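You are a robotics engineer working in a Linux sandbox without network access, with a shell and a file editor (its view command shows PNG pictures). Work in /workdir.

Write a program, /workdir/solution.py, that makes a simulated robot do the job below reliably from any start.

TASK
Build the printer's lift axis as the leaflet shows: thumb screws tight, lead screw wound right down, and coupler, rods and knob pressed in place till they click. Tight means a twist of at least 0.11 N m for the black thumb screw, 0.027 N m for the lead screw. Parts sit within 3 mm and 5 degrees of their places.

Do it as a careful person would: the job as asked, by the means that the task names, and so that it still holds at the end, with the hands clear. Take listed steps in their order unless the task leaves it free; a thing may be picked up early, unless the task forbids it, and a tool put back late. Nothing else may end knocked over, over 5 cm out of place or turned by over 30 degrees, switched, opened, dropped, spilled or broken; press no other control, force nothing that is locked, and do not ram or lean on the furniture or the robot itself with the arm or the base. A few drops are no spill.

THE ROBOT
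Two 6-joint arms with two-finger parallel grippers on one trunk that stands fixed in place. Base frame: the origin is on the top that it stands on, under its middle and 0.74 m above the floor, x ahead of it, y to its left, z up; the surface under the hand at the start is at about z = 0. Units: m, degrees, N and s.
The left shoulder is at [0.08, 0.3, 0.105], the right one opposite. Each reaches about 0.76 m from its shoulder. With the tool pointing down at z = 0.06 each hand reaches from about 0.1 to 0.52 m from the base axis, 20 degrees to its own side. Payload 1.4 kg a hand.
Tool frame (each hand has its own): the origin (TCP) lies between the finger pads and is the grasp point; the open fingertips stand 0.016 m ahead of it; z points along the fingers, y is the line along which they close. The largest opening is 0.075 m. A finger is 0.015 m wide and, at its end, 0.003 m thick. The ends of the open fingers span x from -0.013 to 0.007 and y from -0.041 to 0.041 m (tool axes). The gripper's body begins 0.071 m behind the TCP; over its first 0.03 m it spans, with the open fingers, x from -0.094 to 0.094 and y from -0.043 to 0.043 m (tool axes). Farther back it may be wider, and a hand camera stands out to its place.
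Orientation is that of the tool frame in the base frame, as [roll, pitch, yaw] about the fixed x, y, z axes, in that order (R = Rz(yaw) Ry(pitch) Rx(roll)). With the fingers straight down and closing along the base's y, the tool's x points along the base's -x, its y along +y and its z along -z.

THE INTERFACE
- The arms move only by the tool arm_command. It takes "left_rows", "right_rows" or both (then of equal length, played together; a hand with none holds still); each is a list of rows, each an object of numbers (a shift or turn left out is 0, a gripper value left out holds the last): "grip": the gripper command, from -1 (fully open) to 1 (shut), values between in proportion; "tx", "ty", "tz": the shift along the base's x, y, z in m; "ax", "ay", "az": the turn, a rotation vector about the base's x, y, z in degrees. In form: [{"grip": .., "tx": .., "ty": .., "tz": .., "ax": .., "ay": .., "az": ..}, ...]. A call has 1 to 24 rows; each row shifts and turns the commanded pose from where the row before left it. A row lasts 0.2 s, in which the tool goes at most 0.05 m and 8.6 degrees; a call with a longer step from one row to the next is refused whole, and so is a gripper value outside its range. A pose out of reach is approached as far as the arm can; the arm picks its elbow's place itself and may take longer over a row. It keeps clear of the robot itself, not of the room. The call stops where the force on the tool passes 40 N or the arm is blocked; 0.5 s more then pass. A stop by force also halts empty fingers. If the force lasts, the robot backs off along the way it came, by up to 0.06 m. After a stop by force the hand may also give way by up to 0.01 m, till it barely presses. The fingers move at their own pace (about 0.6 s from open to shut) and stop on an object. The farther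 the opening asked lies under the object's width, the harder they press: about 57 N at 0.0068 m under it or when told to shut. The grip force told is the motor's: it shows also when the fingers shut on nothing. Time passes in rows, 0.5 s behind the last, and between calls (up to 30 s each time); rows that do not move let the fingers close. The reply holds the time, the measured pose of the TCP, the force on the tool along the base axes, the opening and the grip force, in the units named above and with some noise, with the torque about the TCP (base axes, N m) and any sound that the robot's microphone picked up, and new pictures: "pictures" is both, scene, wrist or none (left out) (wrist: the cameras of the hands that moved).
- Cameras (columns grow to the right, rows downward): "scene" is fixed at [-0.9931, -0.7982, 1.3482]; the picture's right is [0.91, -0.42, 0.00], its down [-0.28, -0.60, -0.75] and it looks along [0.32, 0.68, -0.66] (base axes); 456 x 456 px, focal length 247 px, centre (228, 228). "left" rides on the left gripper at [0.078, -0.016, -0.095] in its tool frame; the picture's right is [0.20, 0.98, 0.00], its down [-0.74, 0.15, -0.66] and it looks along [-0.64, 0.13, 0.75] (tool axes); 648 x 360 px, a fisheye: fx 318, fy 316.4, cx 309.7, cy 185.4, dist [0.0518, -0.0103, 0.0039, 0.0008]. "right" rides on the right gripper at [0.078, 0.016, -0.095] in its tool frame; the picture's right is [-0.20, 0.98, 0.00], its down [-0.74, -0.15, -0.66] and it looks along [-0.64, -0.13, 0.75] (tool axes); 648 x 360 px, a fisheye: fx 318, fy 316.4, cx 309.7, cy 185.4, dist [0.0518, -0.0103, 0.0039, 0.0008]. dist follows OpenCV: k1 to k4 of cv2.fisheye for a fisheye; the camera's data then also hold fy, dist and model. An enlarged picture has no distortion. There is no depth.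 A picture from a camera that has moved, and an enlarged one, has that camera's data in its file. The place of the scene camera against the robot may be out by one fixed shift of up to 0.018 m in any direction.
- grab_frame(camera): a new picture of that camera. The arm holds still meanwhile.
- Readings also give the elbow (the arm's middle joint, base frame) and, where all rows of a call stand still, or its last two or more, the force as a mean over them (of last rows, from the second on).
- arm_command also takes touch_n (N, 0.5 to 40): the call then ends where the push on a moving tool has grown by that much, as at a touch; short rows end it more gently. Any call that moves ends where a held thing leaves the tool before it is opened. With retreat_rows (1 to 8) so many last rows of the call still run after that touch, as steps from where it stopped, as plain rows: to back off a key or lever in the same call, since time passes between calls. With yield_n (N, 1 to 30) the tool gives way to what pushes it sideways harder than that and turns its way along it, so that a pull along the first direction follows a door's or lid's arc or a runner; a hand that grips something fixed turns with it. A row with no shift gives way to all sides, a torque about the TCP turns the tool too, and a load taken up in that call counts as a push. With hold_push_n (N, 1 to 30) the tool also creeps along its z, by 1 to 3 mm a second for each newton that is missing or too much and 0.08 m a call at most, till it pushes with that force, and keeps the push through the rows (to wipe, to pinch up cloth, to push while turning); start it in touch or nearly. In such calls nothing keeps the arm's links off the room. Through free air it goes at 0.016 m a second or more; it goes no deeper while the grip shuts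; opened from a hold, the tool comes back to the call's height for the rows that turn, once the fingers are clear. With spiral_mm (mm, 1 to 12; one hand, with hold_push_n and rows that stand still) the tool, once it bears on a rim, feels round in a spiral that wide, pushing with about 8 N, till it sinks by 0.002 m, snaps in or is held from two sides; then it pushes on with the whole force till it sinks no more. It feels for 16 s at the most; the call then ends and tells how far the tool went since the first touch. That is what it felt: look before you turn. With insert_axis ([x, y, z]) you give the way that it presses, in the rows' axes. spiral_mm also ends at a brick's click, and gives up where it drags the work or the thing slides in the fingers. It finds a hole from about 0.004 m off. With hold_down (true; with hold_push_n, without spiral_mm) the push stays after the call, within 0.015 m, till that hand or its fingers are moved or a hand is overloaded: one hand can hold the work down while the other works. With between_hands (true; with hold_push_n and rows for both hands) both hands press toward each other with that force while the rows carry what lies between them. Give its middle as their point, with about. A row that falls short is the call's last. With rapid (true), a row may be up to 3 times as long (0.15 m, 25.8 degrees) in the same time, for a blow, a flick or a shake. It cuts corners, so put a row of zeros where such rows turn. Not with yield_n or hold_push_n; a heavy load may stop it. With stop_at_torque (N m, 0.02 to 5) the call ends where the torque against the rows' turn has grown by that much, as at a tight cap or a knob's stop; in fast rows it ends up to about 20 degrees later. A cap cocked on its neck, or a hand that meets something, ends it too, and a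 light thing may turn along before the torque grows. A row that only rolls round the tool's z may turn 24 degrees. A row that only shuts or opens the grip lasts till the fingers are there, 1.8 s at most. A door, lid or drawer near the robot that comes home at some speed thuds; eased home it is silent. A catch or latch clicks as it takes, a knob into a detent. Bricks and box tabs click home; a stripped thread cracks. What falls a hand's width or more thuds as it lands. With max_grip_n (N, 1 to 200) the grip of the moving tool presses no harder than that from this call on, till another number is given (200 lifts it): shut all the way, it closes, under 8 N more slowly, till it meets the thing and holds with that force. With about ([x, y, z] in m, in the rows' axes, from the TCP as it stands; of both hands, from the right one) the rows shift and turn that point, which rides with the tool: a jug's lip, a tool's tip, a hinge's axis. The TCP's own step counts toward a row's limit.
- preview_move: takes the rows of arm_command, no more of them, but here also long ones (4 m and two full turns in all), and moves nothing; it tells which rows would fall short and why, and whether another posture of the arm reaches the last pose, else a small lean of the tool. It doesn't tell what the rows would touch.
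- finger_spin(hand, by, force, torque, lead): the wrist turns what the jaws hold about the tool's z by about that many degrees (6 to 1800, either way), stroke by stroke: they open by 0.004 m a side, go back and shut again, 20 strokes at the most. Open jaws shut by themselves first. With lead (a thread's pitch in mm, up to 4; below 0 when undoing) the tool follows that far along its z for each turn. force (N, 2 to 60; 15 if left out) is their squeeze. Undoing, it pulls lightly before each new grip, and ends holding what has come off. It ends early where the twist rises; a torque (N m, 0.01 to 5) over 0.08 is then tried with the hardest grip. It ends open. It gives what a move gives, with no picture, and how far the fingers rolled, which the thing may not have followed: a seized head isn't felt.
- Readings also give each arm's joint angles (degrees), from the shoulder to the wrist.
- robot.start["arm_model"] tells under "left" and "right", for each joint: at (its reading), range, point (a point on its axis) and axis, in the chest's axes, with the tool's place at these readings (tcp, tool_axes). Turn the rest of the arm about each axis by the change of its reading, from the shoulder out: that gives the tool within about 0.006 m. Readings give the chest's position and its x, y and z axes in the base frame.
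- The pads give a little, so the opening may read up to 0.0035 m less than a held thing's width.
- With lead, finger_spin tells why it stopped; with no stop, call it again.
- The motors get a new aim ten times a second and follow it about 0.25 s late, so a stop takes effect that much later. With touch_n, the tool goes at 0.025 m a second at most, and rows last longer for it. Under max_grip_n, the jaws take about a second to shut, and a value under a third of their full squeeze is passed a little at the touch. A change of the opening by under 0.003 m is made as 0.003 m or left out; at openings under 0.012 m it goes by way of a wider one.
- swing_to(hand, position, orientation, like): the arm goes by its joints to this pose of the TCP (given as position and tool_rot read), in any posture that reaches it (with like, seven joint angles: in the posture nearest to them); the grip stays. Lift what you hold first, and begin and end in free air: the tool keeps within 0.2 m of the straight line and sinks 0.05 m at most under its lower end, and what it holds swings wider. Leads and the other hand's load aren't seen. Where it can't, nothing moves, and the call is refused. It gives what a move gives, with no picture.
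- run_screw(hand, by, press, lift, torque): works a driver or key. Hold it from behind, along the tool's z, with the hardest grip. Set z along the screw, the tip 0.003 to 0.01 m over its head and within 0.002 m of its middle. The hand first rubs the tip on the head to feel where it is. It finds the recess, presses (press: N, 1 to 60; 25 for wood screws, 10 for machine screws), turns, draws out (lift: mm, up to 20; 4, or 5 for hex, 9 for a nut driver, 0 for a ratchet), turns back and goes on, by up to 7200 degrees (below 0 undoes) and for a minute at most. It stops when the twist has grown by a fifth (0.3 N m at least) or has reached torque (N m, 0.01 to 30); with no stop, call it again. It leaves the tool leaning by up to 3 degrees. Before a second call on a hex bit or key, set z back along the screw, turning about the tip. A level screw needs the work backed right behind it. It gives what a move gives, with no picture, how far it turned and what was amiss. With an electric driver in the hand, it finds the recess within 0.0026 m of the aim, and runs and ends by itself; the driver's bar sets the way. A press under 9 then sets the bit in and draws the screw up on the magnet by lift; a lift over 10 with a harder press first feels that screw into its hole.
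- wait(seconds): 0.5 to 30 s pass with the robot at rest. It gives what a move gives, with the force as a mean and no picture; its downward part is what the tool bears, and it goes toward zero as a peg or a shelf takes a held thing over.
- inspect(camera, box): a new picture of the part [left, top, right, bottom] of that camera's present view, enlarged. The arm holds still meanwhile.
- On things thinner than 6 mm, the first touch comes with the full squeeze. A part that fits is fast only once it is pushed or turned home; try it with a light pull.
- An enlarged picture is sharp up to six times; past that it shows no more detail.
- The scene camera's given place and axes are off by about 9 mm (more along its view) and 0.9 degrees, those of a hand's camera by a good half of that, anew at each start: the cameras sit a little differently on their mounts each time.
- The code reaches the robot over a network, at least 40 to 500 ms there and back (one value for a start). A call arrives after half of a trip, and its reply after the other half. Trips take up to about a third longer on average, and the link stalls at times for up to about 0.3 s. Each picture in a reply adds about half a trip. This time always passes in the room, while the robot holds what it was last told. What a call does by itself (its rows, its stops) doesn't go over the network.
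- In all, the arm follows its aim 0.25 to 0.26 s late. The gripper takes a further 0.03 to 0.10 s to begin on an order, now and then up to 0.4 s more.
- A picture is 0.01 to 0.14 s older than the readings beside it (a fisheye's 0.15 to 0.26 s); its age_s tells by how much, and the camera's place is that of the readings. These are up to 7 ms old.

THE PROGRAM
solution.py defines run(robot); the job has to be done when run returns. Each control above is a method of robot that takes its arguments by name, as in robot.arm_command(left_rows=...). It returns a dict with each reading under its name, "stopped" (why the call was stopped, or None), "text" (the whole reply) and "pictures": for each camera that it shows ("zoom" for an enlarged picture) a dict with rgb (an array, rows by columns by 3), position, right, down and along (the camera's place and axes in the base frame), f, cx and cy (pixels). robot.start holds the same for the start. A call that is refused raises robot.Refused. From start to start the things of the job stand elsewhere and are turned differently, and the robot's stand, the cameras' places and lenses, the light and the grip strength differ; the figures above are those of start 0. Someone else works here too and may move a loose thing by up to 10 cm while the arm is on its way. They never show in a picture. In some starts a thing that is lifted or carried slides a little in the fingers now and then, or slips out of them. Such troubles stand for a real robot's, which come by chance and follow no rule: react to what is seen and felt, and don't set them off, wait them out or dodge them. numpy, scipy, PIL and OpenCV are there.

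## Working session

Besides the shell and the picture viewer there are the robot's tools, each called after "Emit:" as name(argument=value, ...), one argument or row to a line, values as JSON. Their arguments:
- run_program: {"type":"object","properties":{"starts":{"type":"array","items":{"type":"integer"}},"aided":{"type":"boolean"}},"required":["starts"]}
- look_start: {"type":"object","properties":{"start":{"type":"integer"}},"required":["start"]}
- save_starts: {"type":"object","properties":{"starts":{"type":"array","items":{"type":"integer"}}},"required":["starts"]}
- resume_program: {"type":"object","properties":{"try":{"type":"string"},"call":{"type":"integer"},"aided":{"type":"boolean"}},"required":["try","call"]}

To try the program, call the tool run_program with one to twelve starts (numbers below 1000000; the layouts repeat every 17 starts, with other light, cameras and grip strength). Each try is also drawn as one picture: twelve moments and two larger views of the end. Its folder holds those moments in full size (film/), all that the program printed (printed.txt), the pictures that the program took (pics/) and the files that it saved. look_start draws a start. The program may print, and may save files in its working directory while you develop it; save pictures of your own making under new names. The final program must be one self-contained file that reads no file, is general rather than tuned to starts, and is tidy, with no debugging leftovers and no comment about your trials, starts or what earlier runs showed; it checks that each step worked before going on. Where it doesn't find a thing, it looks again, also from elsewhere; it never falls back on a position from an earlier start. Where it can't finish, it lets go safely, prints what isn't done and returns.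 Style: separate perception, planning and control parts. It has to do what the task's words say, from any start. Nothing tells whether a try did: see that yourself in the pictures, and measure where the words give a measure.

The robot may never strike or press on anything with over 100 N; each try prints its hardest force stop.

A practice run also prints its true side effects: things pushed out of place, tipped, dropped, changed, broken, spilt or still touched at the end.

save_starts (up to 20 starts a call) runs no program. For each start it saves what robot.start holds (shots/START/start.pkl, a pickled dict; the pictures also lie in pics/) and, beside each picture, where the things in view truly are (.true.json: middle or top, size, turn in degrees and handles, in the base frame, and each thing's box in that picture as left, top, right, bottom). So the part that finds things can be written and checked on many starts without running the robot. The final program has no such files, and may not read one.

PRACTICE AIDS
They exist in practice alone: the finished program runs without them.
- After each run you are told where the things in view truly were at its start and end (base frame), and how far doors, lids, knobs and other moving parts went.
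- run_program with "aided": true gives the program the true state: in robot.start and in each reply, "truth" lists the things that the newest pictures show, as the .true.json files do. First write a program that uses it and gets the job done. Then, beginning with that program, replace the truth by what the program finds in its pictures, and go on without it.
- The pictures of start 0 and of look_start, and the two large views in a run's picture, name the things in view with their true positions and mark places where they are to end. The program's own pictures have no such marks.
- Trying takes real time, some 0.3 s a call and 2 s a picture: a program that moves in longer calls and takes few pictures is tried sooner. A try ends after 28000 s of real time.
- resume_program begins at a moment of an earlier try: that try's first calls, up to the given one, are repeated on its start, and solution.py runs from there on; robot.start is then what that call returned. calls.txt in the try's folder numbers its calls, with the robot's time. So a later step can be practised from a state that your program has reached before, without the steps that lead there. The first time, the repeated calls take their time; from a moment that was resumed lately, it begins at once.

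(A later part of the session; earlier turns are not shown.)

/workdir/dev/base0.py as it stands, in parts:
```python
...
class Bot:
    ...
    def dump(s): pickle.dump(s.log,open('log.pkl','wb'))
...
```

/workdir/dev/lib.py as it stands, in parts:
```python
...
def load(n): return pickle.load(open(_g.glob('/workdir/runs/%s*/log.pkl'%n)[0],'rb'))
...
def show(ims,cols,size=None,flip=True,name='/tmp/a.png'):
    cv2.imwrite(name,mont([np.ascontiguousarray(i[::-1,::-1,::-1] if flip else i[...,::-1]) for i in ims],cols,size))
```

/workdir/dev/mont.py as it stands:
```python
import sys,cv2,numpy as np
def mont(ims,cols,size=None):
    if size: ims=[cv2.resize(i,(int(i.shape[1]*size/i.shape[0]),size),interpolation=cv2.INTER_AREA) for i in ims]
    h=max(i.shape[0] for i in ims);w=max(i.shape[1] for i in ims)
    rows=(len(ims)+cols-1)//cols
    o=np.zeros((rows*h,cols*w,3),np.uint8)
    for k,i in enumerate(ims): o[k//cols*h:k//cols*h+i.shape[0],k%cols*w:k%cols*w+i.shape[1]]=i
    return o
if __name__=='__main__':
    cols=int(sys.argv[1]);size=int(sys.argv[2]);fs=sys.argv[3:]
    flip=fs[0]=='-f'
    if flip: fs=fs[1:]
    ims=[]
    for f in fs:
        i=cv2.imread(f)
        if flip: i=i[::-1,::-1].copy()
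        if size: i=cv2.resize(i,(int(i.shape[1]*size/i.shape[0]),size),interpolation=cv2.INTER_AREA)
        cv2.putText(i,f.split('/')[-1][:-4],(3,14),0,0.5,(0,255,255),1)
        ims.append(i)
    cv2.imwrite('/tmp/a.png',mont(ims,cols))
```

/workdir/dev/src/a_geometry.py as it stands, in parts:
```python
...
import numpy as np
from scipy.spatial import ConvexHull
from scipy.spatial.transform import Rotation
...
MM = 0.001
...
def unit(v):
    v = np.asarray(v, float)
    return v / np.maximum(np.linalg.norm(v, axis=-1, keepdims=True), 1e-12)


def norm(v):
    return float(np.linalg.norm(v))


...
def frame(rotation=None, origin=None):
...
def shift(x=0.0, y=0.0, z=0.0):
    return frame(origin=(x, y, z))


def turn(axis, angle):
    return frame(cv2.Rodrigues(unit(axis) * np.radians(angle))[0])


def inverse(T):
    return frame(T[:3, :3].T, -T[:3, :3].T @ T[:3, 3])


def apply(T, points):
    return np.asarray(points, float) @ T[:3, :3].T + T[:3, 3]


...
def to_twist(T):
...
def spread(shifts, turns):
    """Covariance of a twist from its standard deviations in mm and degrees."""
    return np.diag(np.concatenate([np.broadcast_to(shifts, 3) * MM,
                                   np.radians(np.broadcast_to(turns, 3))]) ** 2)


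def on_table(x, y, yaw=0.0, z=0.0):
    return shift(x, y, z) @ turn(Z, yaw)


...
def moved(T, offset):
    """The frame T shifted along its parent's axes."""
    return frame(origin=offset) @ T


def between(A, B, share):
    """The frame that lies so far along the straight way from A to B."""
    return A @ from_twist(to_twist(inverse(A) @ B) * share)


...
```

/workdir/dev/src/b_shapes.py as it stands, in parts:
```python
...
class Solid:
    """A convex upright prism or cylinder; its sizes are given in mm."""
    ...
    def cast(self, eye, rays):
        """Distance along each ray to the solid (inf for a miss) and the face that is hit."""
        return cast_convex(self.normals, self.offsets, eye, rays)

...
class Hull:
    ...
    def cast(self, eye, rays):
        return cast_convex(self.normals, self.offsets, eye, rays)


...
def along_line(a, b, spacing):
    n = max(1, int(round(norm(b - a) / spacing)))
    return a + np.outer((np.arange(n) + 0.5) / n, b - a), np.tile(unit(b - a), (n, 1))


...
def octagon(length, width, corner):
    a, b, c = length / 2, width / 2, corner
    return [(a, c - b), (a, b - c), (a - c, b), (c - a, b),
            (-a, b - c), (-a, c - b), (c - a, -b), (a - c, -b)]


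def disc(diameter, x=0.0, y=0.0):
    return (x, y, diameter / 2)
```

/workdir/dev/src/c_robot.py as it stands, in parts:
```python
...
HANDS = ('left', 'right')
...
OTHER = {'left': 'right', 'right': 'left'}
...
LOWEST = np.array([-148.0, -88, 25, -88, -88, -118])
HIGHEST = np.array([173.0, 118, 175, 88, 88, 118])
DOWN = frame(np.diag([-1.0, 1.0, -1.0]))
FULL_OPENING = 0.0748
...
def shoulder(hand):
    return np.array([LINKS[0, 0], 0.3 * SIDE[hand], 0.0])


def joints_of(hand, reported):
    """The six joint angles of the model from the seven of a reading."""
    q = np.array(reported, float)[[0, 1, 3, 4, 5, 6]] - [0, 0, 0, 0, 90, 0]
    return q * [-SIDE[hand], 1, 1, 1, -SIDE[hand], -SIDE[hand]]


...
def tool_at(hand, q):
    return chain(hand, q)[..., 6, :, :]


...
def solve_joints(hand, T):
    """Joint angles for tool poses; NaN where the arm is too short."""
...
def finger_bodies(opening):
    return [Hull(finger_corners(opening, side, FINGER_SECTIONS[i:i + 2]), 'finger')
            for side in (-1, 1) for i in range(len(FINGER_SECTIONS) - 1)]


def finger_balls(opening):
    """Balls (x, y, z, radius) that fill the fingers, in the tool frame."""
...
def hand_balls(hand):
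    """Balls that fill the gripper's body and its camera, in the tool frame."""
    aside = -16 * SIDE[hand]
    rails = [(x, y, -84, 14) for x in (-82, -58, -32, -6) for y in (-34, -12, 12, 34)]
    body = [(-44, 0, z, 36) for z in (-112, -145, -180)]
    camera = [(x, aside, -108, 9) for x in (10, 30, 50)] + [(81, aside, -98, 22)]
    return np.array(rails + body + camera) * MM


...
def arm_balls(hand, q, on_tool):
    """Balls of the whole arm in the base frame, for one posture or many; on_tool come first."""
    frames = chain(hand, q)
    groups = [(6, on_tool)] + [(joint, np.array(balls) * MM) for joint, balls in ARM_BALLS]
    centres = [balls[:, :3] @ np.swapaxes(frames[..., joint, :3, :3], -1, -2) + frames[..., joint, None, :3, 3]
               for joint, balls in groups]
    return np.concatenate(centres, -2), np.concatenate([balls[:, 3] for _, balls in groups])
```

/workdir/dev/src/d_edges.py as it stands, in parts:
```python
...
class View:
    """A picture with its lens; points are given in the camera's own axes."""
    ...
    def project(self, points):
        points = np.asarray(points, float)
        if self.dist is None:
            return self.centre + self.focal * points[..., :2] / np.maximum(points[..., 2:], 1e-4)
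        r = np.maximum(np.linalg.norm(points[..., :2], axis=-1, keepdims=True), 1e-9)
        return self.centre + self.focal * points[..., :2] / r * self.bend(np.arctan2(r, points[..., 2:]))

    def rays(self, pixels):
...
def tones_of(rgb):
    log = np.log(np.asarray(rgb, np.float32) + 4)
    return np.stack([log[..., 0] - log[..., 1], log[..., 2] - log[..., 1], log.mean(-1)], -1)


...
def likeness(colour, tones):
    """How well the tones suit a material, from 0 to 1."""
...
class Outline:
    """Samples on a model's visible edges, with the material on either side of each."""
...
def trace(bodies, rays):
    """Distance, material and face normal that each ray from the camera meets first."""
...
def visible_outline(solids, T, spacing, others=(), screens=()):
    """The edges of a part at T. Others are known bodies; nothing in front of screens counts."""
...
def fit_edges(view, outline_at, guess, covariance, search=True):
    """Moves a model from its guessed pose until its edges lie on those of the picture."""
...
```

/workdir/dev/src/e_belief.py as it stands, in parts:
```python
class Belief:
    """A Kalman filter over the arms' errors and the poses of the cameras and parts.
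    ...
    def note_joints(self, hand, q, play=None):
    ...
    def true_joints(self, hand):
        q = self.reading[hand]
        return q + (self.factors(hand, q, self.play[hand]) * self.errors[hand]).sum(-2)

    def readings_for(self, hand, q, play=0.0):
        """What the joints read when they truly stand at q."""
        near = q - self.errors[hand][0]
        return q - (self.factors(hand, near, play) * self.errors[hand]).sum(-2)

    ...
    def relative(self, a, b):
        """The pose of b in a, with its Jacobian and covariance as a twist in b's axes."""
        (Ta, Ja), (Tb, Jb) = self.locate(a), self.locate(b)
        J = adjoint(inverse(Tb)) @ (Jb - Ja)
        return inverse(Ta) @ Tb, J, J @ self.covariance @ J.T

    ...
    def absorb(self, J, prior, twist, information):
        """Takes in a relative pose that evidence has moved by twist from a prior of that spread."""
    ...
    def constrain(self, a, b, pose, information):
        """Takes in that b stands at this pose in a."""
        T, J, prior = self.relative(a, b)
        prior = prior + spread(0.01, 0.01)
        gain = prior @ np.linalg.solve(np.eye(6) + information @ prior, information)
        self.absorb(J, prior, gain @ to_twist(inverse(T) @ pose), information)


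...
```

View /tmp/a.png

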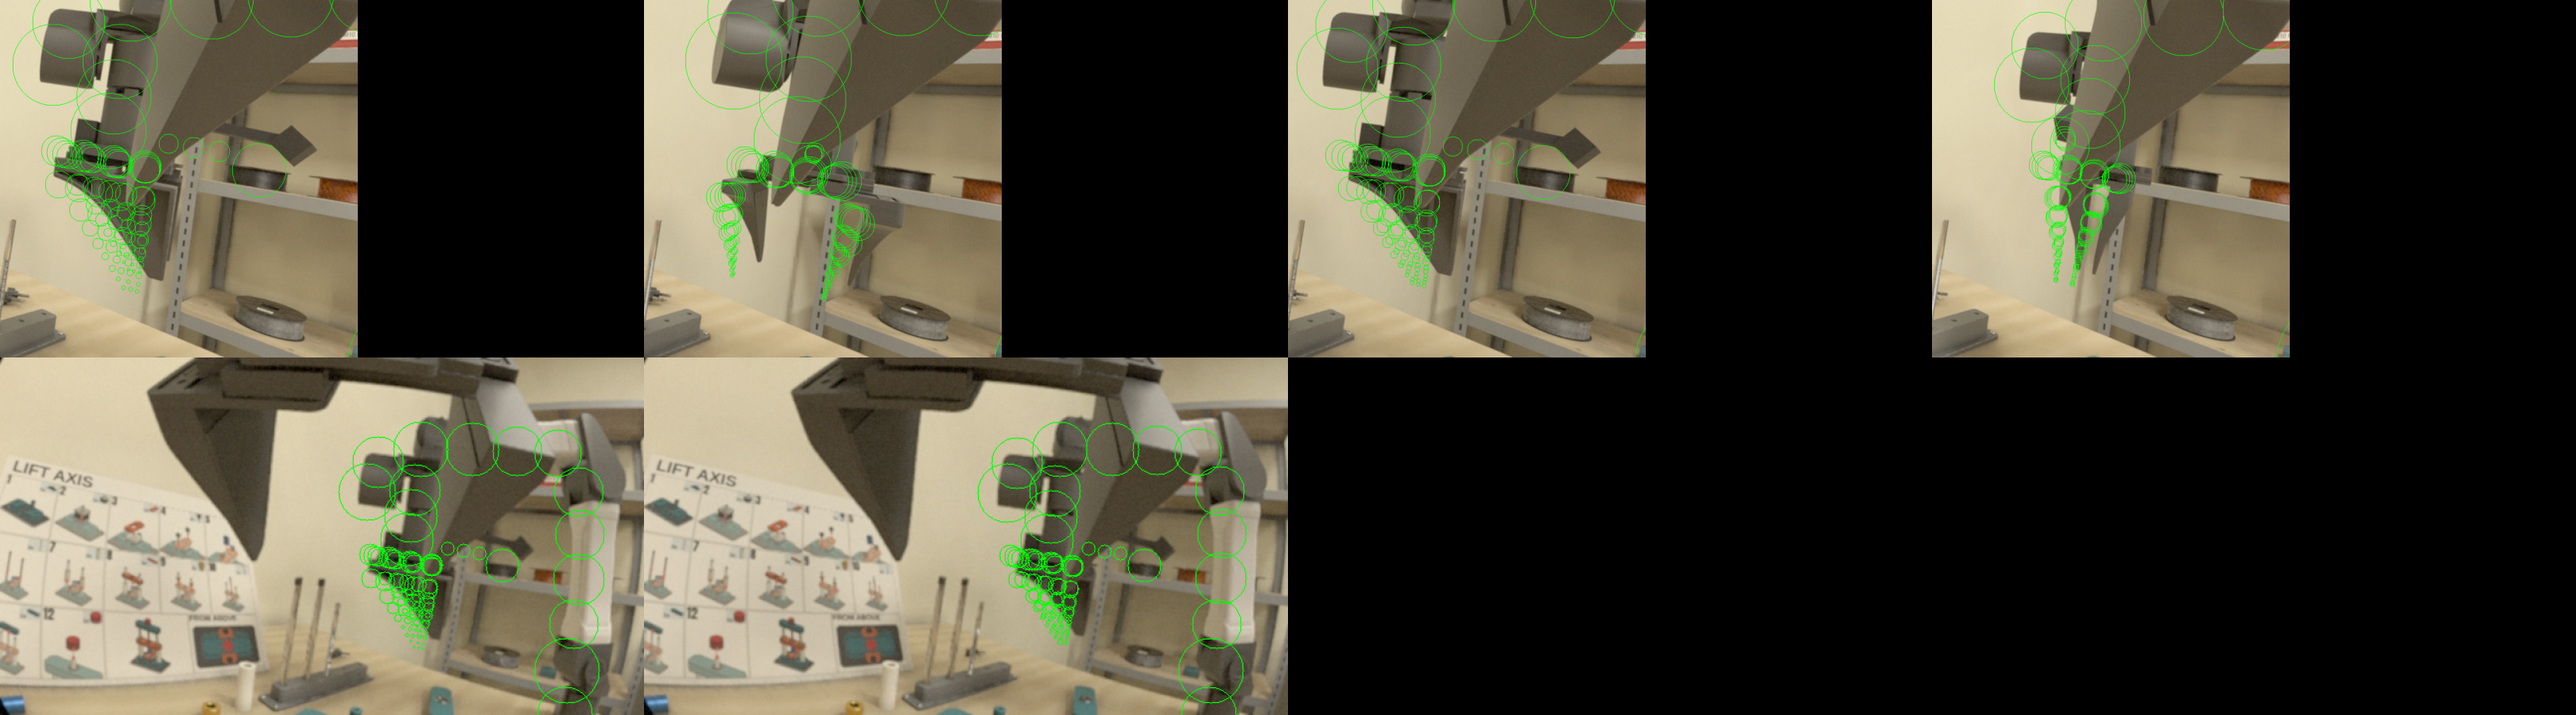

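```bash
cd /workdir/dev; sed -i 's/\[(81, aside, -98, 22)\]/[(85, aside, -103, 22)]/' src/c_robot.py
cat > src/b_tparts.py <<'E'


def bar(colour, z0, z1, holes=()):
    return Solid(octagon(116, 34, 8), z0, z1, colour, holes=holes, bevel=0.7)


POST_Y, ROD_X = 31.0, 42.0
SHAPES = {
    'foot': [Solid(octagon(150, 86, 6), 0, 6, 'dark', bevel=0.7),
             Solid(octagon(116, 54, 8), 6, 26, 'teal', bevel=0.7,
                   holes=[octagon(42.7, 42.7, 3.5), disc(10.5, ROD_X), disc(10.5, -ROD_X)]),
             *(Solid(disc(14, 0, y), 6, 44.5, 'teal', holes=[disc(5.6, 0, y)], bevel=0.7) for y in (POST_Y, -POST_Y))],
    'motor': [Solid(octagon(42, 42, 4), 0, 8, 'alloy'), Solid(octagon(41, 41, 6), 8, 30, 'dark'),
              Solid(octagon(42, 42, 4), 30, 38, 'alloy'), Solid(disc(22), 38, 40, 'alloy'),
              Solid(disc(5), 40, 60, 'steel')],
    'strap': [Solid(octagon(34, 78, 7), 0, 8, 'orange', bevel=0.7,
                    holes=[disc(24), disc(6, 0, POST_Y), disc(6, 0, -POST_Y)])],
    'screw': [Solid(disc(5), 0, 16, 'steel'), Solid(disc(10), 16, 21, 'dark'), Solid(disc(16.5), 21, 32, 'dark')],
    'coupler': [Solid(disc(19), 0, 25, 'blue', bevel=0.8)],
    'rod': [Solid(disc(10), 0, 160, 'steel'), Solid(disc(10), 160, 170, 'dark')],
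    'sleeve': [Solid(disc(20), 0, 60, 'white', holes=[disc(12)])],
    'carriage': [bar('orange', 0, 16, [disc(16, ROD_X), disc(16, -ROD_X)]),
                 Solid(disc(22), 16, 20, 'gold', holes=[disc(8)])],
    'bushing': [Solid(disc(16), 0, 16, 'gold'), Solid(disc(21), 16, 24, 'gold', holes=[disc(11)])],
    'lead screw': [Solid(disc(8), 0, 100, 'steel'), Solid(disc(7), 100, 135, 'steel')],
    'top block': [bar('teal', 0, 17), Solid(disc(22), 17, 18, 'steel', holes=[disc(8)])],
    'knob': [Solid(disc(25.5), 0, 17, 'red')],
    'stand': [Solid(octagon(220, 44, 5), 0, 4, 'dark'), Solid(octagon(200, 24, 3), 4, 25, 'dark')],
}


def kind_of(name):
    return name.rstrip(' 12')


def shape_of(name):
    return SHAPES[kind_of(name)]


def bounds(solids):
    """Lowest and highest corner of the box round the solids."""
    corners = np.vstack([np.c_[s.outline, np.full(len(s.outline), z)] for s in solids for z in (s.z0, s.z1)])
    return corners.min(0), corners.max(0)


def middle_of(name):
    return sum(bounds(shape_of(name))) / 2


def corners_of(solids):
    return np.array(list(itertools.product(*np.array(bounds(solids)).T)))


def part_balls(name):
    """Balls (x, y, z, radius) that fill a part."""
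    balls = []
    for solid in shape_of(name):
        low, high = bounds([solid])
        radius = float(np.clip((high - low).min() / 2, 0.004, 0.011))
        spans = [np.linspace(a + radius, b - radius, 1 + int((b - a) / radius / 2)) if b - a > 2.4 * radius
                 else [(a + b) / 2] for a, b in zip(low, high)]
        balls += [(*centre, radius) for centre in itertools.product(*spans)]
    return np.array(balls)
E
cat > src/f_eyes.py <<'E'


def camera_of(hand):
    return hand + ' camera'


def picture_pose(picture):
    axes = np.array([picture['right'], picture['down'], picture['along']], float).T
    return frame(Rotation.from_matrix(axes).as_matrix(), picture['position'])


def table_tint(rgb):
    """The tones of the table's wood under a camera's colour cast."""
    tones = tones_of(cv2.blur(rgb, (5, 5)))[::4, ::4].reshape(-1, 3)
    wood = (tones[:, 0] > 0.05) & (tones[:, 0] < 0.45) & (tones[:, 1] < -0.25) & (tones[:, 1] > -0.8) & (tones[:, 2] > 3.8)
    return np.median(tones[wood, :2], 0) if wood.sum() > 50 else np.array([0.22, -0.45])


# A finger's silhouette as its camera sees it: ends (x, y from the pad, z) in mm, side, samples.
FINGER_EDGES = [((4.9, 3.12, 15.1), (4.9, 7.54, -9.3), 1, 18), ((4.9, 7.54, -9.3), (4.9, 23.6, -47.7), 1, 26),
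                ((4.9, 23.6, -47.7), (4.9, 23.4, -56.0), 1, 4), ((3.9, 0, 16.6), (-7.1, 0, 16.6), -1, 8),
                ((-7.1, 0, 16.6), (-36.4, 1.7, -14.4), -1, 22), ((-36.4, 1.7, -14.4), (-57.5, 3.0, -39.4), -1, 12)]


def finger_outline(opening, T):
    points, tangents, inside_first = [], [], []
    for side in (1, -1):
        for *ends, outward, count in FINGER_EDGES:
            a, b = ((np.array(end) * MM + [0, opening / 2, 0]) * [1, side, 1] for end in ends)
            p, t = along_line(a, b, norm(b - a) / count)
            across = np.cross(apply(T, p), t @ T[:3, :3].T) @ T[:3, :3]
            points.append(p)
            tangents.append(t)
            inside_first.append(across[:, 1] * side * outward > 0)
    first = np.concatenate(inside_first)
    return Outline(np.vstack(points), np.vstack(tangents), np.where(first, 'dark', ''),
                   np.where(first, '', 'dark'), np.ones(len(first)))


class Eyes:
    """Takes pictures with the hands' cameras and measures things in them."""

    def __init__(self, link, belief):
        self.link, self.belief = link, belief
        self.tint, self.lens = {}, {}
        for hand in HANDS:
            picture = link.robot.start['pictures'][hand]
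            self.tint[hand] = table_tint(picture['rgb'])
            self.lens[hand] = View(picture, self.tint[hand])
            mount = inverse(link.read_pose(hand)) @ picture_pose(picture)
            belief.put(camera_of(hand), hand, mount, spread(4, 0.45))

    def wide(self, hand):
        return View(self.link.picture(hand), self.tint[hand])

    def close(self, hand, points):
        """An enlarged picture that holds these points of the camera's frame, or None."""
        lens = self.lens[hand]
        pixels = lens.project(points)
        low, high = pixels.min(0) - 4, pixels.max(0) + 4
        grow = np.maximum(0, np.maximum(54, 0.7 * (high - low).max()) - (high - low)) / 2
        low, high = np.maximum(low - grow, 0), np.minimum(high + grow, [lens.width, lens.height])
        if (high - low).min() < 20 or (points[:, 2] < 0.02).all():
            return None
        return View(self.link.picture(hand, [int(v) for v in (*low, *high)]), self.tint[hand])

    def surroundings(self, hand, name):
        """The other parts near a part, and the fingers, in a camera's frame."""
        to_camera = inverse(self.belief.pose(camera_of(hand)))
        centre = apply(to_camera @ self.belief.pose(name), middle_of(name))
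        reach = norm(np.subtract(*bounds(shape_of(name)))) / 2
        others = []
        for other in self.belief.local:
            if other != name and kind_of(other) in SHAPES:
                T = to_camera @ self.belief.pose(other)
                at = apply(T, middle_of(other))
                apart = norm(at - unit(centre) * np.clip(at @ unit(centre), 0, norm(centre) + 0.1))
                if apart < reach + norm(np.subtract(*bounds(shape_of(other)))) / 2:
                    others.append((shape_of(other), T))
        return others, [(finger_bodies(self.link.opening(h)), to_camera @ self.belief.pose(h)) for h in HANDS]

    def fit(self, hand, name, view, outline_at, least_support):
        guess, J, prior = self.belief.relative(camera_of(hand), name)
        prior = 1.004 * prior + spread(0.08, 0.06)
        fit = fit_edges(view, outline_at, guess, prior)
        twist = to_twist(inverse(guess) @ fit.pose)
        surprise = float(np.sqrt(twist @ np.linalg.solve(prior, twist)))
        good = fit.support >= least_support and surprise < 7
        TRACE('fit', hand=hand, name=name, view=view, outline_at=outline_at, guess=guess, prior=prior, fit=fit, surprise=surprise, good=good)
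        if good:
            cap = np.linalg.solve(np.eye(6) + fit.information @ (0.004 * prior), fit.information)
            self.belief.absorb(J, prior, twist, cap)
        return good

    def measure(self, hand, *names, view=None, least_support=0.45):
        """Looks at parts where they should be; true if all were there."""
        if view is None:
            points = []
            for name in names:
                T, _, covariance = self.belief.relative(camera_of(hand), name)
                margin = min(0.03, 0.003 + 2 * np.sqrt(np.trace(covariance[:3, :3]) / 2))
                corners = corners_of(shape_of(name))
                points.append(apply(T, corners + margin * np.sign(corners - middle_of(name))))
            view = self.close(hand, np.vstack(points))
        if view is None:
            return False
        seen = []
        for name in names:
            solids, around = shape_of(name), self.surroundings(hand, name)
            spacing = np.clip(norm(np.subtract(*bounds(solids))) / 45, 0.001, 0.0035)
            seen.append(self.fit(hand, name, view, lambda T: visible_outline(solids, T, spacing, *around), least_support))
        return all(seen)

    def measure_fingers(self, hand):
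        opening = self.link.opening(hand)
        T = inverse(self.belief.local[camera_of(hand)])
        view = self.close(hand, apply(T, finger_outline(opening, T).points * [1, 1.15, 1] + [0, 0, 0.006]))
        return self.fit(hand, hand, view, lambda T: finger_outline(opening, T), 0.5)
E
cat > src/g_plan.py <<'E'


# ======================================================================================
# Planning
# ======================================================================================

class Block:
    """A box or an upright cylinder (in its own frame) that the arms keep clear of."""

    def __init__(self, pose, half, is_round=False):
        self.pose, self.half, self.is_round = pose, np.array(half, float), is_round
        self.extent = np.abs(pose[:3, :3]) @ self.half

    def distance(self, points):
        over = np.abs((points - self.pose[:3, 3]) @ self.pose[:3, :3])
        if self.is_round:
            over = np.c_[np.hypot(over[:, 0], over[:, 1]) - self.half[0], over[:, 2] - self.half[2]]
        else:
            over -= self.half
        return np.sqrt((np.maximum(over, 0) ** 2).sum(1)) + np.minimum(over.max(1), 0)


def blocks_of(name, pose):
    found = []
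    for solid in shape_of(name):
        low, high = bounds([solid])
        found.append(Block(pose @ shift(*(low + high) / 2), (high - low) / 2, solid.circle is not None))
    return found


TRUNK = [Block(shift(0, 0, 0.25), (0.035, 0.035, 0.25), True),
         *(Block(shift(*shoulder(hand)), (0.055, 0.055, 0.06), True) for hand in HANDS)]
WIDE_BERTH = 0.03


def gaps(centres, radii, blocks):
    """How far each ball is from the table and the blocks, up to a wide berth."""
    points, radius = centres.reshape(-1, 3), np.broadcast_to(radii, centres.shape[:-1]).ravel()
    gap = np.minimum(points[:, 2] - radius, WIDE_BERTH)
    if len(points):
        reach = radius + WIDE_BERTH
        low, high = (points - reach[:, None]).T.copy(), (points + reach[:, None]).T.copy()
        least, most = low.min(1), high.max(1)
        for block in blocks:
            a, b = block.pose[:3, 3] - block.extent, block.pose[:3, 3] + block.extent
            if (b > least).all() and (a < most).all():
                near = np.flatnonzero((low[2] < b[2]) & (low[0] < b[0]) & (high[0] > a[0])
                                      & (low[1] < b[1]) & (high[1] > a[1]))
                gap[near] = np.minimum(gap[near], block.distance(points[near]) - radius[near])
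    return gap.reshape(centres.shape[:-1])


class Space:
    """The room as one arm meets it, with its fingers at some opening and perhaps a part in them."""

    def __init__(self, belief, hand, blocks, opening, other_opening, cargo=None):
        self.belief, self.hand, self.blocks = belief, hand, blocks + TRUNK
        self.fingers = finger_balls(opening)
        self.on_tool = np.vstack([self.fingers, hand_balls(hand)] + ([] if cargo is None else [cargo]))
        other = OTHER[hand]
        self.other = None if other_opening is None else arm_balls(
            other, belief.true_joints(other), np.vstack([finger_balls(other_opening)[-26:], finger_balls(other_opening)[:20:3], hand_balls(other)]))

    def slack(self, q):
        """Degrees left to the nearest joint limit; negative beyond it."""
        reading = q - self.belief.errors[self.hand][0]
        return np.nan_to_num(np.minimum(reading - LOWEST, HIGHEST - reading).min(-1), nan=-90.0)

    def clearance(self, q):
        """The least gap between the arm and anything else, for each posture. The body needs more."""
        q = np.atleast_2d(q)
        centres, radii = arm_balls(self.hand, q, self.on_tool)
        count = len(self.on_tool)
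        moving = np.r_[:count, count + 4:len(radii)]
        gap = gaps(centres[:, moving], radii[moving], self.blocks).min(1)
        coarse = np.r_[:len(self.fingers):5, len(self.fingers):count]
        own = np.r_[count + 1:count + 5]
        apart = np.linalg.norm(centres[:, coarse, None] - centres[:, None, own], axis=-1)
        gap = np.minimum(gap, (apart - radii[coarse, None] - radii[own]).min((1, 2)) - 0.005)
        if self.other is not None:
            mine = np.r_[coarse, count + 3:len(radii)]
            apart = cdist(centres[:, mine].reshape(-1, 3), self.other[0]) - self.other[1]
            gap = np.minimum(gap, (apart.min(1).reshape(len(q), -1) - radii[mine]).min(1) - 0.02)
        return gap

    def postures(self, poses, least_slack=2.0):
        """Joint angles and clearance for tool poses; the clearance is -1 out of reach."""
        q = solve_joints(self.hand, poses)
        gap = np.full(q.shape[:-1], -1.0)
        reachable = self.slack(q) >= least_slack
        if reachable.any():
            chosen = q[reachable]
            gap[reachable] = np.concatenate([self.clearance(chosen[i:i + 400]) for i in range(0, len(chosen), 400)])
        return q, gap

    def route(self, start, goal, berth=0.018):
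        """Postures that lead from start to goal in straight legs of the joints, or None."""
        rng = np.random.default_rng(0)
        ends = self.clearance(np.array([start, goal]))
        nodes = np.array([start, goal])
        blocked, free = set(), set()
        for count in (0, 30, 90, 200):
            nodes = np.vstack([nodes, self.stepping_stones(start, goal, count, berth, rng)])
            length = cdist(nodes * JOINT_SWEEP, nodes * JOINT_SWEEP) + 0.03
            for a, b in blocked:
                length[a, b] = length[b, a] = 0
            for _ in range(150):
                before = dijkstra(length, indices=1, return_predecessors=True)[1]
                if before[0] < 0:
                    break
                way = [0]
                while way[-1] != 1:
                    way.append(before[way[-1]])
                for a, b in zip(way, way[1:]):
                    if (a, b) not in free:
                        needs = [min(berth, ends[n] - 0.002) if n < 2 else berth for n in (a, b)]
                        if not self.passable(nodes[a], nodes[b], needs, berth):
                            blocked.add((a, b))
                            length[a, b] = length[b, a] = 0
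                            break
                        free.add((a, b))
                else:
                    return nodes[way[1:]]
        return None

    def passable(self, a, b, needs, berth):
        length = norm((b - a) * JOINT_SWEEP)
        share = np.linspace(0, 1, 3 + int(length / 0.012))
        needed = np.minimum(berth, np.minimum(needs[0] + 0.15 * length * share, needs[1] + 0.15 * length * (1 - share)))
        return bool((self.clearance(a + np.outer(share, b - a)) >= needed).all())

    def stepping_stones(self, start, goal, count, berth, rng):
        if not count:
            return np.zeros((0, 6))
        share = np.clip(rng.uniform(-0.4, 1.4, (count, 1)), 0, 1)
        lifted = rng.uniform([-25, -50, -40, -45, -20, -25], [25, 5, 25, 20, 20, 25], (count, 6))
        q = start + share * (goal - start) + lifted * rng.uniform(0.2, 1.2, (count, 1))
        ends = tool_at(self.hand, np.array([start, goal]))
        above = [moved(T, rise * Z) for T in ends for rise in (0.03, 0.06, 0.1)] if count < 50 else ends
        q = np.vstack([q, solve_joints(self.hand, np.array(above))])
        q = q[self.slack(q) > 2]
        return q[self.clearance(q) >= berth] if len(q) else q


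JOINT_SWEEP = np.radians([0.35, 0.4, 0.38, 0.27, 0.2, 0.14])


def viewing_poses(mount, target, distances, elevations, azimuths, offsets=(14.0,), rolls=(0.0,)):
    """Tool poses whose camera sees the target from these places, so many degrees past the fingertips."""
    d, elevation, azimuth, offset, roll = (g.ravel() for g in np.meshgrid(distances, elevations, azimuths, offsets, rolls))
    sight = Rotation.from_euler('ZYXY', np.c_[azimuth, elevation, roll, -offset], degrees=True)
    camera = np.tile(np.eye(4), (len(d), 1, 1))
    camera[:, :3, :3] = sight.as_matrix() @ np.array([[0, 0, 1.0], [1, 0, 0], [0, 1, 0]])
    camera[:, :3, 3] = target - d[:, None] * Rotation.from_euler('ZY', np.c_[azimuth, elevation], degrees=True).apply(X)
    return camera @ inverse(mount)
E
cat > src/h_control.py <<'E'


# ======================================================================================
# Control
# ======================================================================================

class Setback(Exception):
    """Something did not go as planned; the step may be tried again."""


class Link:
    """Talks to the robot and keeps its newest readings."""

    def __init__(self, robot, belief):
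        self.robot, self.belief = robot, belief
        self.readings, self.heard = {}, []
        self.take(robot.start)

    def take(self, reply):
        self.readings.update(reply)
        self.heard += [line for line in reply.get('text', '').splitlines() if line.startswith('sound')]
        for hand in HANDS:
            if hand + '_position' in reply:
                q = solve_joints(hand, self.read_pose(hand))
                coarse = joints_of(hand, reply[hand + '_joint angles'])
                self.belief.note_joints(hand, q if np.abs(q - coarse).max() < 0.5 else coarse)
        return reply

    def call(self, control, **arguments):
        try:
            reply = getattr(self.robot, control)(**arguments)
        except self.robot.Refused as refusal:
            raise Setback(f'{control} was refused: {refusal}') from refusal
        TRACE('call', control=control, arguments=arguments, reply=reply)
        return self.take(reply)

    def picture(self, hand, box=None):
        if box is None:
            return self.call('grab_frame', camera=hand)['pictures'][hand]
        return self.call('inspect', camera=hand, box=box)['pictures']['zoom']

    def read_pose(self, hand):
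        axes = Rotation.from_euler('xyz', self.readings[hand + '_tool_rot'], degrees=True).as_matrix()
        return frame(axes, self.readings[hand + '_position'])

    def opening(self, hand):
        return self.readings[hand + '_gripper_width']

    def force(self, hand):
        return np.array(self.readings[hand + '_wrist_force'])

    def clock(self):
        return self.readings['clock']


def row_between(A, B):
    shift_, turn_ = B[:3, 3] - A[:3, 3], np.degrees(to_twist(frame(B[:3, :3] @ A[:3, :3].T))[3:])
    return dict(zip(('tx', 'ty', 'tz', 'ax', 'ay', 'az'), map(float, np.r_[shift_, turn_])))


def grip_for(opening):
    return float(np.clip(1 - opening / 0.0378, -1, 1)) if opening < FULL_OPENING - 0.001 else -1.0


class Arm:
    """Moves one hand to true poses. Each joint is aimed ahead by the slack that its friction leaves."""

    SLACK = np.array([0.2, 0.3, 0.48, 0.38, 0.36, 0.4])
    USUAL_TRAIL = np.array([0.0, 0.17, -0.35, 0.1, -0.12, 0.0])

    def __init__(self, link, belief, hand):
        self.link, self.belief, self.hand = link, belief, hand
        self.aim = belief.reading[hand].copy()
        self.trail = self.USUAL_TRAIL.copy()

    def joints(self):
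        return self.belief.true_joints(self.hand)

    def pose(self):
        return self.belief.pose(self.hand)

    def opening(self):
        return self.link.opening(self.hand)

    def send(self, aims, grip=None, rest=0, **options):
        """Plays one row for each aim of the joints; gives the last reply."""
        poses = tool_at(self.hand, np.vstack([self.aim, aims]))
        rows = [row_between(A, B) for A, B in zip(poses, poses[1:])] + [{} for _ in range(rest)]
        if grip is not None:
            rows[0]['grip'] = grip
        for first in range(0, len(rows), 24):
            reply = self.link.call('arm_command', **{self.hand + '_rows': rows[first:first + 24]}, **options)
            if reply['stopped']:
                self.lose_aim()
                return reply
        self.aim = aims[-1].copy()
        return reply

    def lose_aim(self):
        self.aim = self.belief.reading[self.hand].copy()
        self.trail = self.USUAL_TRAIL.copy()

    def follow(self, path, pace=1.0, grip=None, rest=1, **options):
        """Goes through true postures from where the arm stands."""
        path = np.vstack([self.joints(), path])
        start = self.belief.reading[self.hand]
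        fine = np.linspace(0, len(path) - 1, max(40, 4 * len(path)))
        path = np.c_[tuple(np.interp(fine, np.arange(len(path)), joint) for joint in path.T)]
        ahead = path[np.minimum(np.arange(len(path)) + 10, len(path) - 1)]
        behind = path[np.maximum(np.arange(len(path)) - (30 if len(fine) == 40 else 10), 0)]
        way = np.where(np.abs(ahead - behind) > 0.025, np.sign(ahead - behind), 0.0)
        readings = self.belief.readings_for(self.hand, path, np.where(way == 0, self.belief.play[self.hand], way))
        aims = np.clip(readings + self.trail + way * self.SLACK, LOWEST - [0, 0, 20, 0, 0, 0], HIGHEST)
        reply = self.send(self.paced(aims, pace), grip, rest, **options)
        if not reply['stopped']:
            self.learn_trail(way[-1], self.belief.reading[self.hand] - start, readings[-1] - start)
        return reply

    def paced(self, aims, pace):
        """Picks the aims that make rows of even length, with a gentle start and end."""
        poses = tool_at(self.hand, np.vstack([self.aim, aims]))
        steps = np.linalg.norm(np.diff(poses[:, :3, 3], axis=0), axis=1) / 0.042
        turns = np.linalg.norm(np.diff(poses[:, :3, :3], axis=0), axis=(1, 2)) / np.sqrt(2) / np.radians(7.4)
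        rows = np.r_[0, np.cumsum(np.maximum(steps, turns) / pace + 1e-9)]
        count = int(np.ceil(rows[-1]))
        lengths = np.r_[0.6, np.ones(count - 1), 0.4] if rows[-1] > 0.3 else np.ones(1)
        marks = np.cumsum(lengths) / lengths.sum() * rows[-1]
        return np.c_[tuple(np.interp(marks, rows, joint) for joint in np.vstack([self.aim, aims]).T)]

    def learn_trail(self, way, went, asked):
        slid = (went * way > 0.06) & (way != 0)
        seen = self.aim - self.belief.reading[self.hand] - way * self.SLACK
        nudge = way * np.clip(0.7 * np.abs(asked), 0.04, 0.25)
        self.trail = np.where(slid, 0.25 * self.trail + 0.75 * seen, self.trail + nudge)
        self.trail = np.clip(self.trail, self.USUAL_TRAIL - 1.5, self.USUAL_TRAIL + 1.5)

    def line(self, goal, point=(0, 0, 0)):
        """Postures that carry a point of the tool straight to where it lies at the goal pose."""
        at = shift(*point)
        A, B = self.pose() @ at, goal @ at
        twist = to_twist(inverse(A) @ B)
        count = 1 + int(max(norm(twist[:3]) / 0.006, np.degrees(norm(twist[3:])) / 3))
        poses = np.array([between(A, B, share) @ inverse(at) for share in np.arange(1, count + 1) / count])
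        path = solve_joints(self.hand, poses)
        if np.isnan(path).any():
            raise Setback('a pose is out of reach')
        return path

    def glide(self, goal, point=(0, 0, 0), pace=0.5, **options):
        return self.follow(self.line(goal, point), pace, **options)

    def miss(self, goal, point):
        return apply(self.pose(), point) - apply(goal, point)

    def settle(self, goal, point=(0, 0, 0), within=0.0004, tries=6):
        """Corrects the pose till a point of the tool is over its place; gives the sideways miss."""
        for _ in range(tries):
            miss = self.miss(goal, point)
            if norm(miss * [1, 1, 0.4]) < within and norm(to_twist(inverse(goal) @ self.pose())[3:]) < 0.015:
                break
            self.glide(goal, point, rest=0)
        return norm(self.miss(goal, point)[:2])

    def grip(self, opening, force=None):
        limit = {} if force is None else {'max_grip_n': force}
        return self.link.call('arm_command', **{self.hand + '_rows': [{'grip': grip_for(opening)}]}, **limit)
E
sed -i 's/^from scipy.spatial import ConvexHull/from scipy.sparse.csgraph import dijkstra\nfrom scipy.spatial import ConvexHull\nfrom scipy.spatial.distance import cdist/' src/a_geometry.py
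cat >> lib.py <<'E'
class Tracer:
    """dev only: text log + pickled fits"""
    def __init__(s): s.f=None; s.n=0; s.link=None; s.calls=0; s.keep=True
    def open(s): s.f=open('log.txt','w'); _o.makedirs('fits',exist_ok=True)
    def say(s,*a):
        if s.f: print('[%d %.0f]'%(s.calls,s.link.clock() if s.link else 0),*a,file=s.f,flush=True)
    def __call__(s,what,**k):
        if not s.f: return
        if what=='call':
            s.calls+=1;r=k['reply']
            if 'truth' in r: s.truth=r['truth']
            extra=[l for l in r.get('text','').splitlines() if not l.startswith(('clock','left_','right_','chest','left joints','right joints')) and k['control'] not in('inspect','grab_frame')]
            if extra or r.get('stopped'): s.say('  reply',k['control'],{a:b for a,b in k['arguments'].items() if 'rows' not in a},r.get('stopped'),extra)
        elif what=='fit':
            f=k['fit'];d=to_twist(inverse(k['guess'])@f.pose)*[1e3,1e3,1e3,57.3,57.3,57.3]
            s.say('fit#%d'%s.n,k['hand'],k['name'],'sup %.2f n %d surprise %.1f'%(f.support,f.samples,k['surprise']),'' if k['good'] else 'BAD',d.round(1))
            if s.keep:
                v=k['view'];px=lambda T:v.project(apply(T,k['outline_at'](T).points))
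                cv2.imwrite('fits/%d.jpg'%s.n,v.rgb[...,::-1],[cv2.IMWRITE_JPEG_QUALITY,97])
                pickle.dump(dict(name=k['name'],hand=k['hand'],guess=k['guess'],prior=k['prior'],pose=f.pose,info=f.information,sup=f.support,px=px(f.pose),px0=px(k['guess']),lens=(v.focal,v.centre,v.dist,v.table_tint),
                    around=[(n,inverse(s.link.belief.pose(camera_of(k['hand'])))@s.link.belief.pose(n)) for n in list(s.link.belief.local)+list(HANDS)],open={h:s.link.opening(h) for h in HANDS},cam=s.link.belief.pose(camera_of(k['hand'])),q=s.link.belief.reading[k['hand']],play=s.link.belief.play[k['hand']]),open('fits/%d.pkl'%s.n,'wb'))
            s.n+=1
        else: s.say(what,*['%s=%s'%(a,np.round(b,4) if isinstance(b,(np.ndarray,float)) else b) for a,b in k.items()])
TRACE=Tracer()
def rundir(n): return sorted(_g.glob('/workdir/runs/%s*'%n))[0]
def getfit(run,i):
    d=rundir(run);f=pickle.load(open(f'{d}/fits/{i}.pkl','rb'));rgb=cv2.imread(f'{d}/fits/{i}.jpg')[...,::-1];fo,c,dist,tint=f['lens']
    f['view']=View(dict(rgb=rgb,f=fo[0],fy=fo[1],cx=c[0]+.5,cy=c[1]+.5,dist=dist,model='fisheye' if dist is not None else ''),tint);return f
def fit_around(f):
    others=[(shape_of(n),T) for n,T in f['around'] if n!=f['name'] and kind_of(n) in SHAPES and norm(T[:3,3]-f['pose'][:3,3])<0.2]
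    return others,[(finger_bodies(f['open'][n]),T) for n,T in f['around'] if n in HANDS]
TRUE={'axis foot':'foot','lift motor':'motor','motor strap':'strap','black thumb screw':'screw','shaft coupler':'coupler','guide rod':'rod','stop sleeve':'sleeve','lift carriage':'carriage','brass bushing':'bushing','lead screw':'lead screw','top block':'top block','jog knob':'knob'}
E
cat > fv.py <<'E'
from lib import *
# python3 fv.py RUN cols size idx...  (-n: no overlay)
a=sys.argv[1:];plain='-n' in a
if plain: a.remove('-n')
run,cols,size=a[0],int(a[1]),int(a[2]);ims=[]
for i in a[3:]:
    f=getfit(run,i);im=f['view'].rgb.copy();k=size/max(im.shape[:2]);im=cv2.resize(im,None,fx=k,fy=k,interpolation=cv2.INTER_AREA)
    if not plain:
      for key,c in(('px0',(255,0,255)),('px',(0,255,0))):
        for p in f[key]:
            if np.abs(p).max()<5000: cv2.circle(im,tuple(int(round(((x+.5)*k-.5)*8)) for x in p),6,c,-1,cv2.LINE_AA,3)
    im=np.ascontiguousarray(im[::-1,::-1]);cv2.putText(im,'%s %s %.2f'%(i,f['name'],f['sup']),(3,14),0,0.5,(255,255,0),1);ims.append(im)
show(ims,cols,None,False)
E
python3 - <<'E'
from lib import *
b=Belief();b.note_joints('left',np.array([30,0,100,70,0,0.]));b.note_joints('right',np.array([0,0,100,70,0,0.]))
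M=frame(np.array([[-0.2036,-0.739,-0.6421],[0.979,-0.1541,-0.1332],[0,-0.6558,0.7549]]),[0.0777,0.0154,-0.094])
P=viewing_poses(M,np.array([0.3,-0.3,0]),[0.2],[60],[0,30]);print(P)
sp=Space(b,'right',blocks_of('foot',on_table(.25,0))+blocks_of('rod',on_table(.31,-.15)),0.07,0.07)
t=time.time();q,g=sp.postures(viewing_poses(M,np.array([0.25,0,0]),[0.2,.25],[40,50,60,70],np.arange(0,360,10)));print(time.time()-t,(g>0.02).sum())
a=solve_joints('right',shift(.33,-.3,.08)@DOWN);c=solve_joints('right',shift(.25,0,.1)@DOWN)
t=time.time();print(sp.route(a,c),time.time()-t)
E
```

```text
Traceback (most recent call last):
  File "<stdin>", line 4, in <module>
  File "/workdir/dev/src/g_plan.py", line 151, in viewing_poses
    sight = Rotation.from_euler('ZYXY', np.c_[azimuth, elevation, roll, -offset], degrees=True)
  File "scipy/spatial/transform/_rotation.pyx", line 1413, in scipy.spatial.transform._rotation.Rotation.from_euler
ValueError: Expected axis specification to be a non-empty string of upto 3 characters, got ZYXY
```

```bash
cd /workdir/dev; python3 - <<'E'
s=open('src/g_plan.py').read()
a=s.index("    sight = Rotation.from_euler('ZYXY'");b=s.index("    return camera @ inverse(mount)")
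s=s[:a]+'''    sight = Rotation.from_euler('ZYX', np.c_[azimuth, elevation, roll], degrees=True)
    axis = sight * Rotation.from_euler('Y', -offset[:, None], degrees=True)
    camera = np.tile(np.eye(4), (len(d), 1, 1))
    camera[:, :3, :3] = axis.as_matrix() @ np.c_[Y, Z, X]
    camera[:, :3, 3] = target - d[:, None] * sight.apply(X)
'''+s[b:]
open('src/g_plan.py','w').write(s)
E
python3 - <<'E'
from lib import *
b=Belief();b.note_joints('left',np.array([30,0,100,70,0,0.]));b.note_joints('right',np.array([0,0,100,70,0,0.]))
M=frame(np.array([[-0.2036,-0.739,-0.6421],[0.979,-0.1541,-0.1332],[0,-0.6558,0.7549]]),[0.0777,0.0154,-0.094])
P=viewing_poses(M,np.array([0.3,-0.3,0]),[0.2],[60],[0]);print(P)
sp=Space(b,'right',blocks_of('foot',on_table(.25,0))+blocks_of('rod',on_table(.31,-.15)),0.07,0.07)
t=time.time();q,g=sp.postures(viewing_poses(M,np.array([0.25,0,0]),[0.2,.25],[40,50,60,70],np.arange(0,360,10)));print(time.time()-t,(g>0.02).sum())
a=solve_joints('right',shift(.33,-.3,.08)@DOWN);c=solve_joints('right',shift(.25,0,.1)@DOWN)
t=time.time();print(a,sp.clearance([a,c]),sp.route(a,c),time.time()-t)
E
```

```text
[[[-0.9776 -0.2034  0.0527  0.284 ]
  [-0.2036  0.979   0.     -0.2993]
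  [-0.0515 -0.0112 -0.9986  0.0835]
  [ 0.      0.      0.      1.    ]]]
0.006113529205322266 149
[  0.       9.9764 103.9707  66.053   -0.       0.    ] [0.03 0.03] [[35.5367 11.1881 82.9098 64.6027  4.626  32.2066]
 [52.0458 24.2156 80.7651 75.0193 -0.     52.0458]] 0.006066322326660156
```

```bash
cd /workdir; cat > dev/exp.py <<'E'
"""dev helpers for aided experiments"""
from lib import *
class X_:
    pass
def setup(robot):
    TRACE.open();x=X_();x.belief=b=Belief();x.link=TRACE.link=Link(robot,b);x.eyes=Eyes(x.link,b);x.arms={h:Arm(x.link,b,h) for h in HANDS};x.extra=[]
    return x
def true_pose(t):
    k=TRUE[t['name']];T=on_table(*t['centre'][:2],t['yaw'],t['centre'][2])@turn(Y,t['tilt'])
    return T@shift(*-middle_of(k))
def from_truth(x,truth):
    b=x.belief
    for t in truth:
        if t['name'] in TRUE:
            k=TRUE[t['name']];n=k
            if k in('screw','rod','sleeve','bushing'): n=k+(' 2' if k+' 1' in b.local else ' 1')
            T=true_pose(t)
            if t['tilt']==0 and k not in('rod','lead screw','screw'): T[2,3]=0
            b.put(n,'base',T,spread([1,1,0.2],[0.1,0.1,1]) if t['tilt']==0 else spread(2,2))
        elif t['name']=='leaflet': x.extra.append(Block(on_table(*t['centre'][:2],t['yaw'],t['centre'][2]),np.array(t['size'])/2))
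        else: x.extra.append(Block(on_table(*t['centre'][:2],t['yaw'],t['centre'][2]),np.array(t['size'])/2))
    if not any(t['name']=='leaflet' for t in truth): x.extra.append(Block(shift(0.6,0.3,0.13),(0.1,0.45,0.135)))
    L=b.pose('lead screw');b.put('stand','base',on_table(L[0,3],L[1,3],90),spread([2,2,0.2],[0.1,0.1,0.5]))
def space(x,h,opening=None,skip=(),cargo=None):
    b=x.belief;blocks=list(x.extra)
    for n in b.local:
        if kind_of(n) in SHAPES and n not in skip and b.parent[n]!=h: blocks+=blocks_of(n,b.pose(n))
    if cargo: cargo=part_balls(cargo).copy(),b.local[cargo];cargo=np.c_[apply(cargo[1],cargo[0][:,:3]),cargo[0][:,3]]
    return Space(b,h,blocks,x.link.opening(h) if opening is None else opening,x.link.opening(OTHER[h]),cargo)
def travel(x,h,q,sp=None,berth=0.018):
    sp=sp or space(x,h);r=sp.route(x.arms[h].joints(),q,berth)
    if r is None: TRACE.say('NO ROUTE');return False
    for k,n in enumerate(r): x.arms[h].follow([n],rest=int(k==len(r)-1))
    return True
def home(x,h):
    travel(x,h,solve_joints(h,shift(0.2,0.42*SIDE[h],0.22)@turn(Z,35*SIDE[h])@turn(Y,-20)@DOWN))
def lift(x):
    for h in HANDS:
        a=x.arms[h];p=a.pose()[:3,3]
        a.glide(shift(p[0],p[1],0.14)@turn(Y,-3)@frame(a.pose()[:3,:3]),rest=0);a.glide(shift(p[0]-0.01,p[1],0.23)@turn(Y,-20)@frame(a.pose()[:3,:3]),pace=1,rest=0)
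        a.glide(shift(min(p[0],0.26),p[1],0.23)@frame(a.pose()[:3,:3]),pace=1,rest=0)
def calibrate(x,h,n=7):
    b=x.belief;x.eyes.measure_fingers(h)
    F=b.pose('foot')[:3,3]+[0,0,0.02];sp=space(x,h)
    P=viewing_poses(b.local[camera_of(h)],F,[0.2,0.26,0.32],[40,50,60,70,80],np.arange(0,360,10),[14],[-25,0,25]);q,g=sp.postures(P,6)
    ok=(g>=0.0299)&(P[:,2,3]>0.115)&(P[:,0,3]<0.33);q=q[ok];P=P[ok];w=np.array([1,1,1,1,1,0.6])
    first=np.argmax(P[:,2,3]-0.001*np.linalg.norm(q-x.arms[h].joints(),axis=1));ch=[first]
    while len(ch)<n: ch.append(np.argmax(cdist(q*w,q[ch]*w).min(1)))
    order=[ch.pop(0)]
    while ch: order.append(ch.pop(int(np.argmin(cdist(q[[order[-1]]],q[ch])[0]))))
    for k,i in enumerate(order):
        if not travel(x,h,q[i],berth=0.028): continue
        if k==0:
            v=x.eyes.wide(h);T=b.relative(camera_of(h),'foot')[0]
            m=(likeness('teal',v.tones(cv2.blur(v.smooth,(3,3))))>0.5).astype(np.uint8);_,lab,stt,cen=cv2.connectedComponentsWithStats(m)
            c0=v.project(apply(T,[0,0,0.02]));j=1+np.argmax(stt[1:,4]/(100+np.linalg.norm(cen[1:]-c0,axis=1)))
            G=frame(Rotation.from_rotvec(np.cross(v.rays(c0),v.rays(cen[j]))).as_matrix())@T
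            b.constrain(camera_of(h),'foot',G,np.linalg.inv(spread(6,10)))
        x.eyes.measure(h,'foot')
    report(x,h)
def report(x,h):
    b=x.belief;TRACE.say(h,'errors',b.errors[h].round(2).tolist(),'mount',b.local[camera_of(h)][:3,3].round(4),'sd',np.sqrt(np.diag(b.relative('base',h)[2])).round(4))
def look(x,h,name,n=1,el=(40,55,70),az=np.arange(0,360,10),d=(0.16,0.2),names=None):
    b=x.belief;sp=space(x,h);C=apply(b.pose(name),middle_of(name))
    P=viewing_poses(b.local[camera_of(h)],C,d,el,az,[8,16],[-20,0,20]);q,g=sp.postures(P,3);q=q[g>0.02]
    if not len(q): TRACE.say('no view',h,name);return False
    ch=[np.argmin(np.linalg.norm(q-x.arms[h].joints(),axis=1))]
    while len(ch)<n: ch.append(np.argmax(cdist(q,q[ch]).min(1)))
    r=False
    for i in ch:
        if travel(x,h,q[i]): r=x.eyes.measure(h,*(names or [name]))
    return r
def save(x,name):
    pickle.dump(dict(b=x.belief.__dict__,arms={h:(a.aim,a.trail) for h,a in x.arms.items()},tint=x.eyes.tint,lens=x.eyes.lens,extra=x.extra,calls=TRACE.calls,readings=x.link.readings),open(name+'.ck','wb'));TRACE.say('CHECKPOINT',name,TRACE.calls)
def restore(robot,run,name):
    TRACE.open();d=pickle.load(open(rundir(run)+'/'+name+'.ck','rb'));x=X_();x.belief=b=Belief();b.__dict__.update(d['b'])
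    x.link=TRACE.link=Link.__new__(Link);x.link.robot=robot;x.link.belief=b;x.link.readings=d['readings'];x.link.heard=[]
    x.eyes=Eyes.__new__(Eyes);x.eyes.__dict__.update(link=x.link,belief=b,tint=d['tint'],lens=d['lens']);x.extra=d['extra'];TRACE.calls=d['calls']
    x.arms={h:Arm(x.link,b,h) for h in HANDS}
    for h in HANDS: x.arms[h].aim,x.arms[h].trail=d['arms'][h]
    return x
E
cat > solution.py <<'E'
import sys; sys.path.insert(0,'/workdir/dev')
from exp import *
def run(robot):
    x=setup(robot);b=x.belief;st=int(_o.getcwd().split('start')[-1]) if 0 else None
    from_truth(x,robot.start['truth']);lift(x);home(x,'left')
    calibrate(x,'right');home(x,'right');calibrate(x,'left');home(x,'left');save(x,'cal')
    a=x.arms['right'];rng=np.random.default_rng(0)
    for k in range(10):
        G=shift(rng.uniform(0.2,0.26),rng.uniform(-0.45,-0.3),rng.uniform(0.11,0.14))@turn(Z,rng.uniform(-50,50))@turn(Y,-rng.uniform(0,30))@DOWN
        travel(x,'right',solve_joints('right',G));e=[a.miss(G,(0,0,0.03))]
        for j in range(5): a.glide(G,(0,0,0.03),rest=0);e.append(a.miss(G,(0,0,0.03)))
        G=moved(G,[0,0,-0.005]);a.glide(G,(0,0,0.03),rest=0);e.append(a.miss(G,(0,0,0.03)))
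        G=moved(G,[0,0,-0.015]);a.glide(G,(0,0,0.03),rest=0);e.append(a.miss(G,(0,0,0.03)))
        TRACE.say('settle xy',(np.linalg.norm(np.array(e)[:,:2],axis=1)*1e3).round(2),'z',(np.array(e)[:,2]*1e3).round(1))
    for h in ('right','left'):
        for n in list(b.local):
            if kind_of(n) in SHAPES and n!='foot' and (b.pose(n)[1,3]<0)==(h=='right'):
                look(x,h,n,3,d=(0.16,0.2) if kind_of(n) not in('stand','rod','lead screw') else (0.28,0.32),el=(25,40,55,70))
        home(x,h)
    save(x,'end')
E
```

```text
(no output)
```

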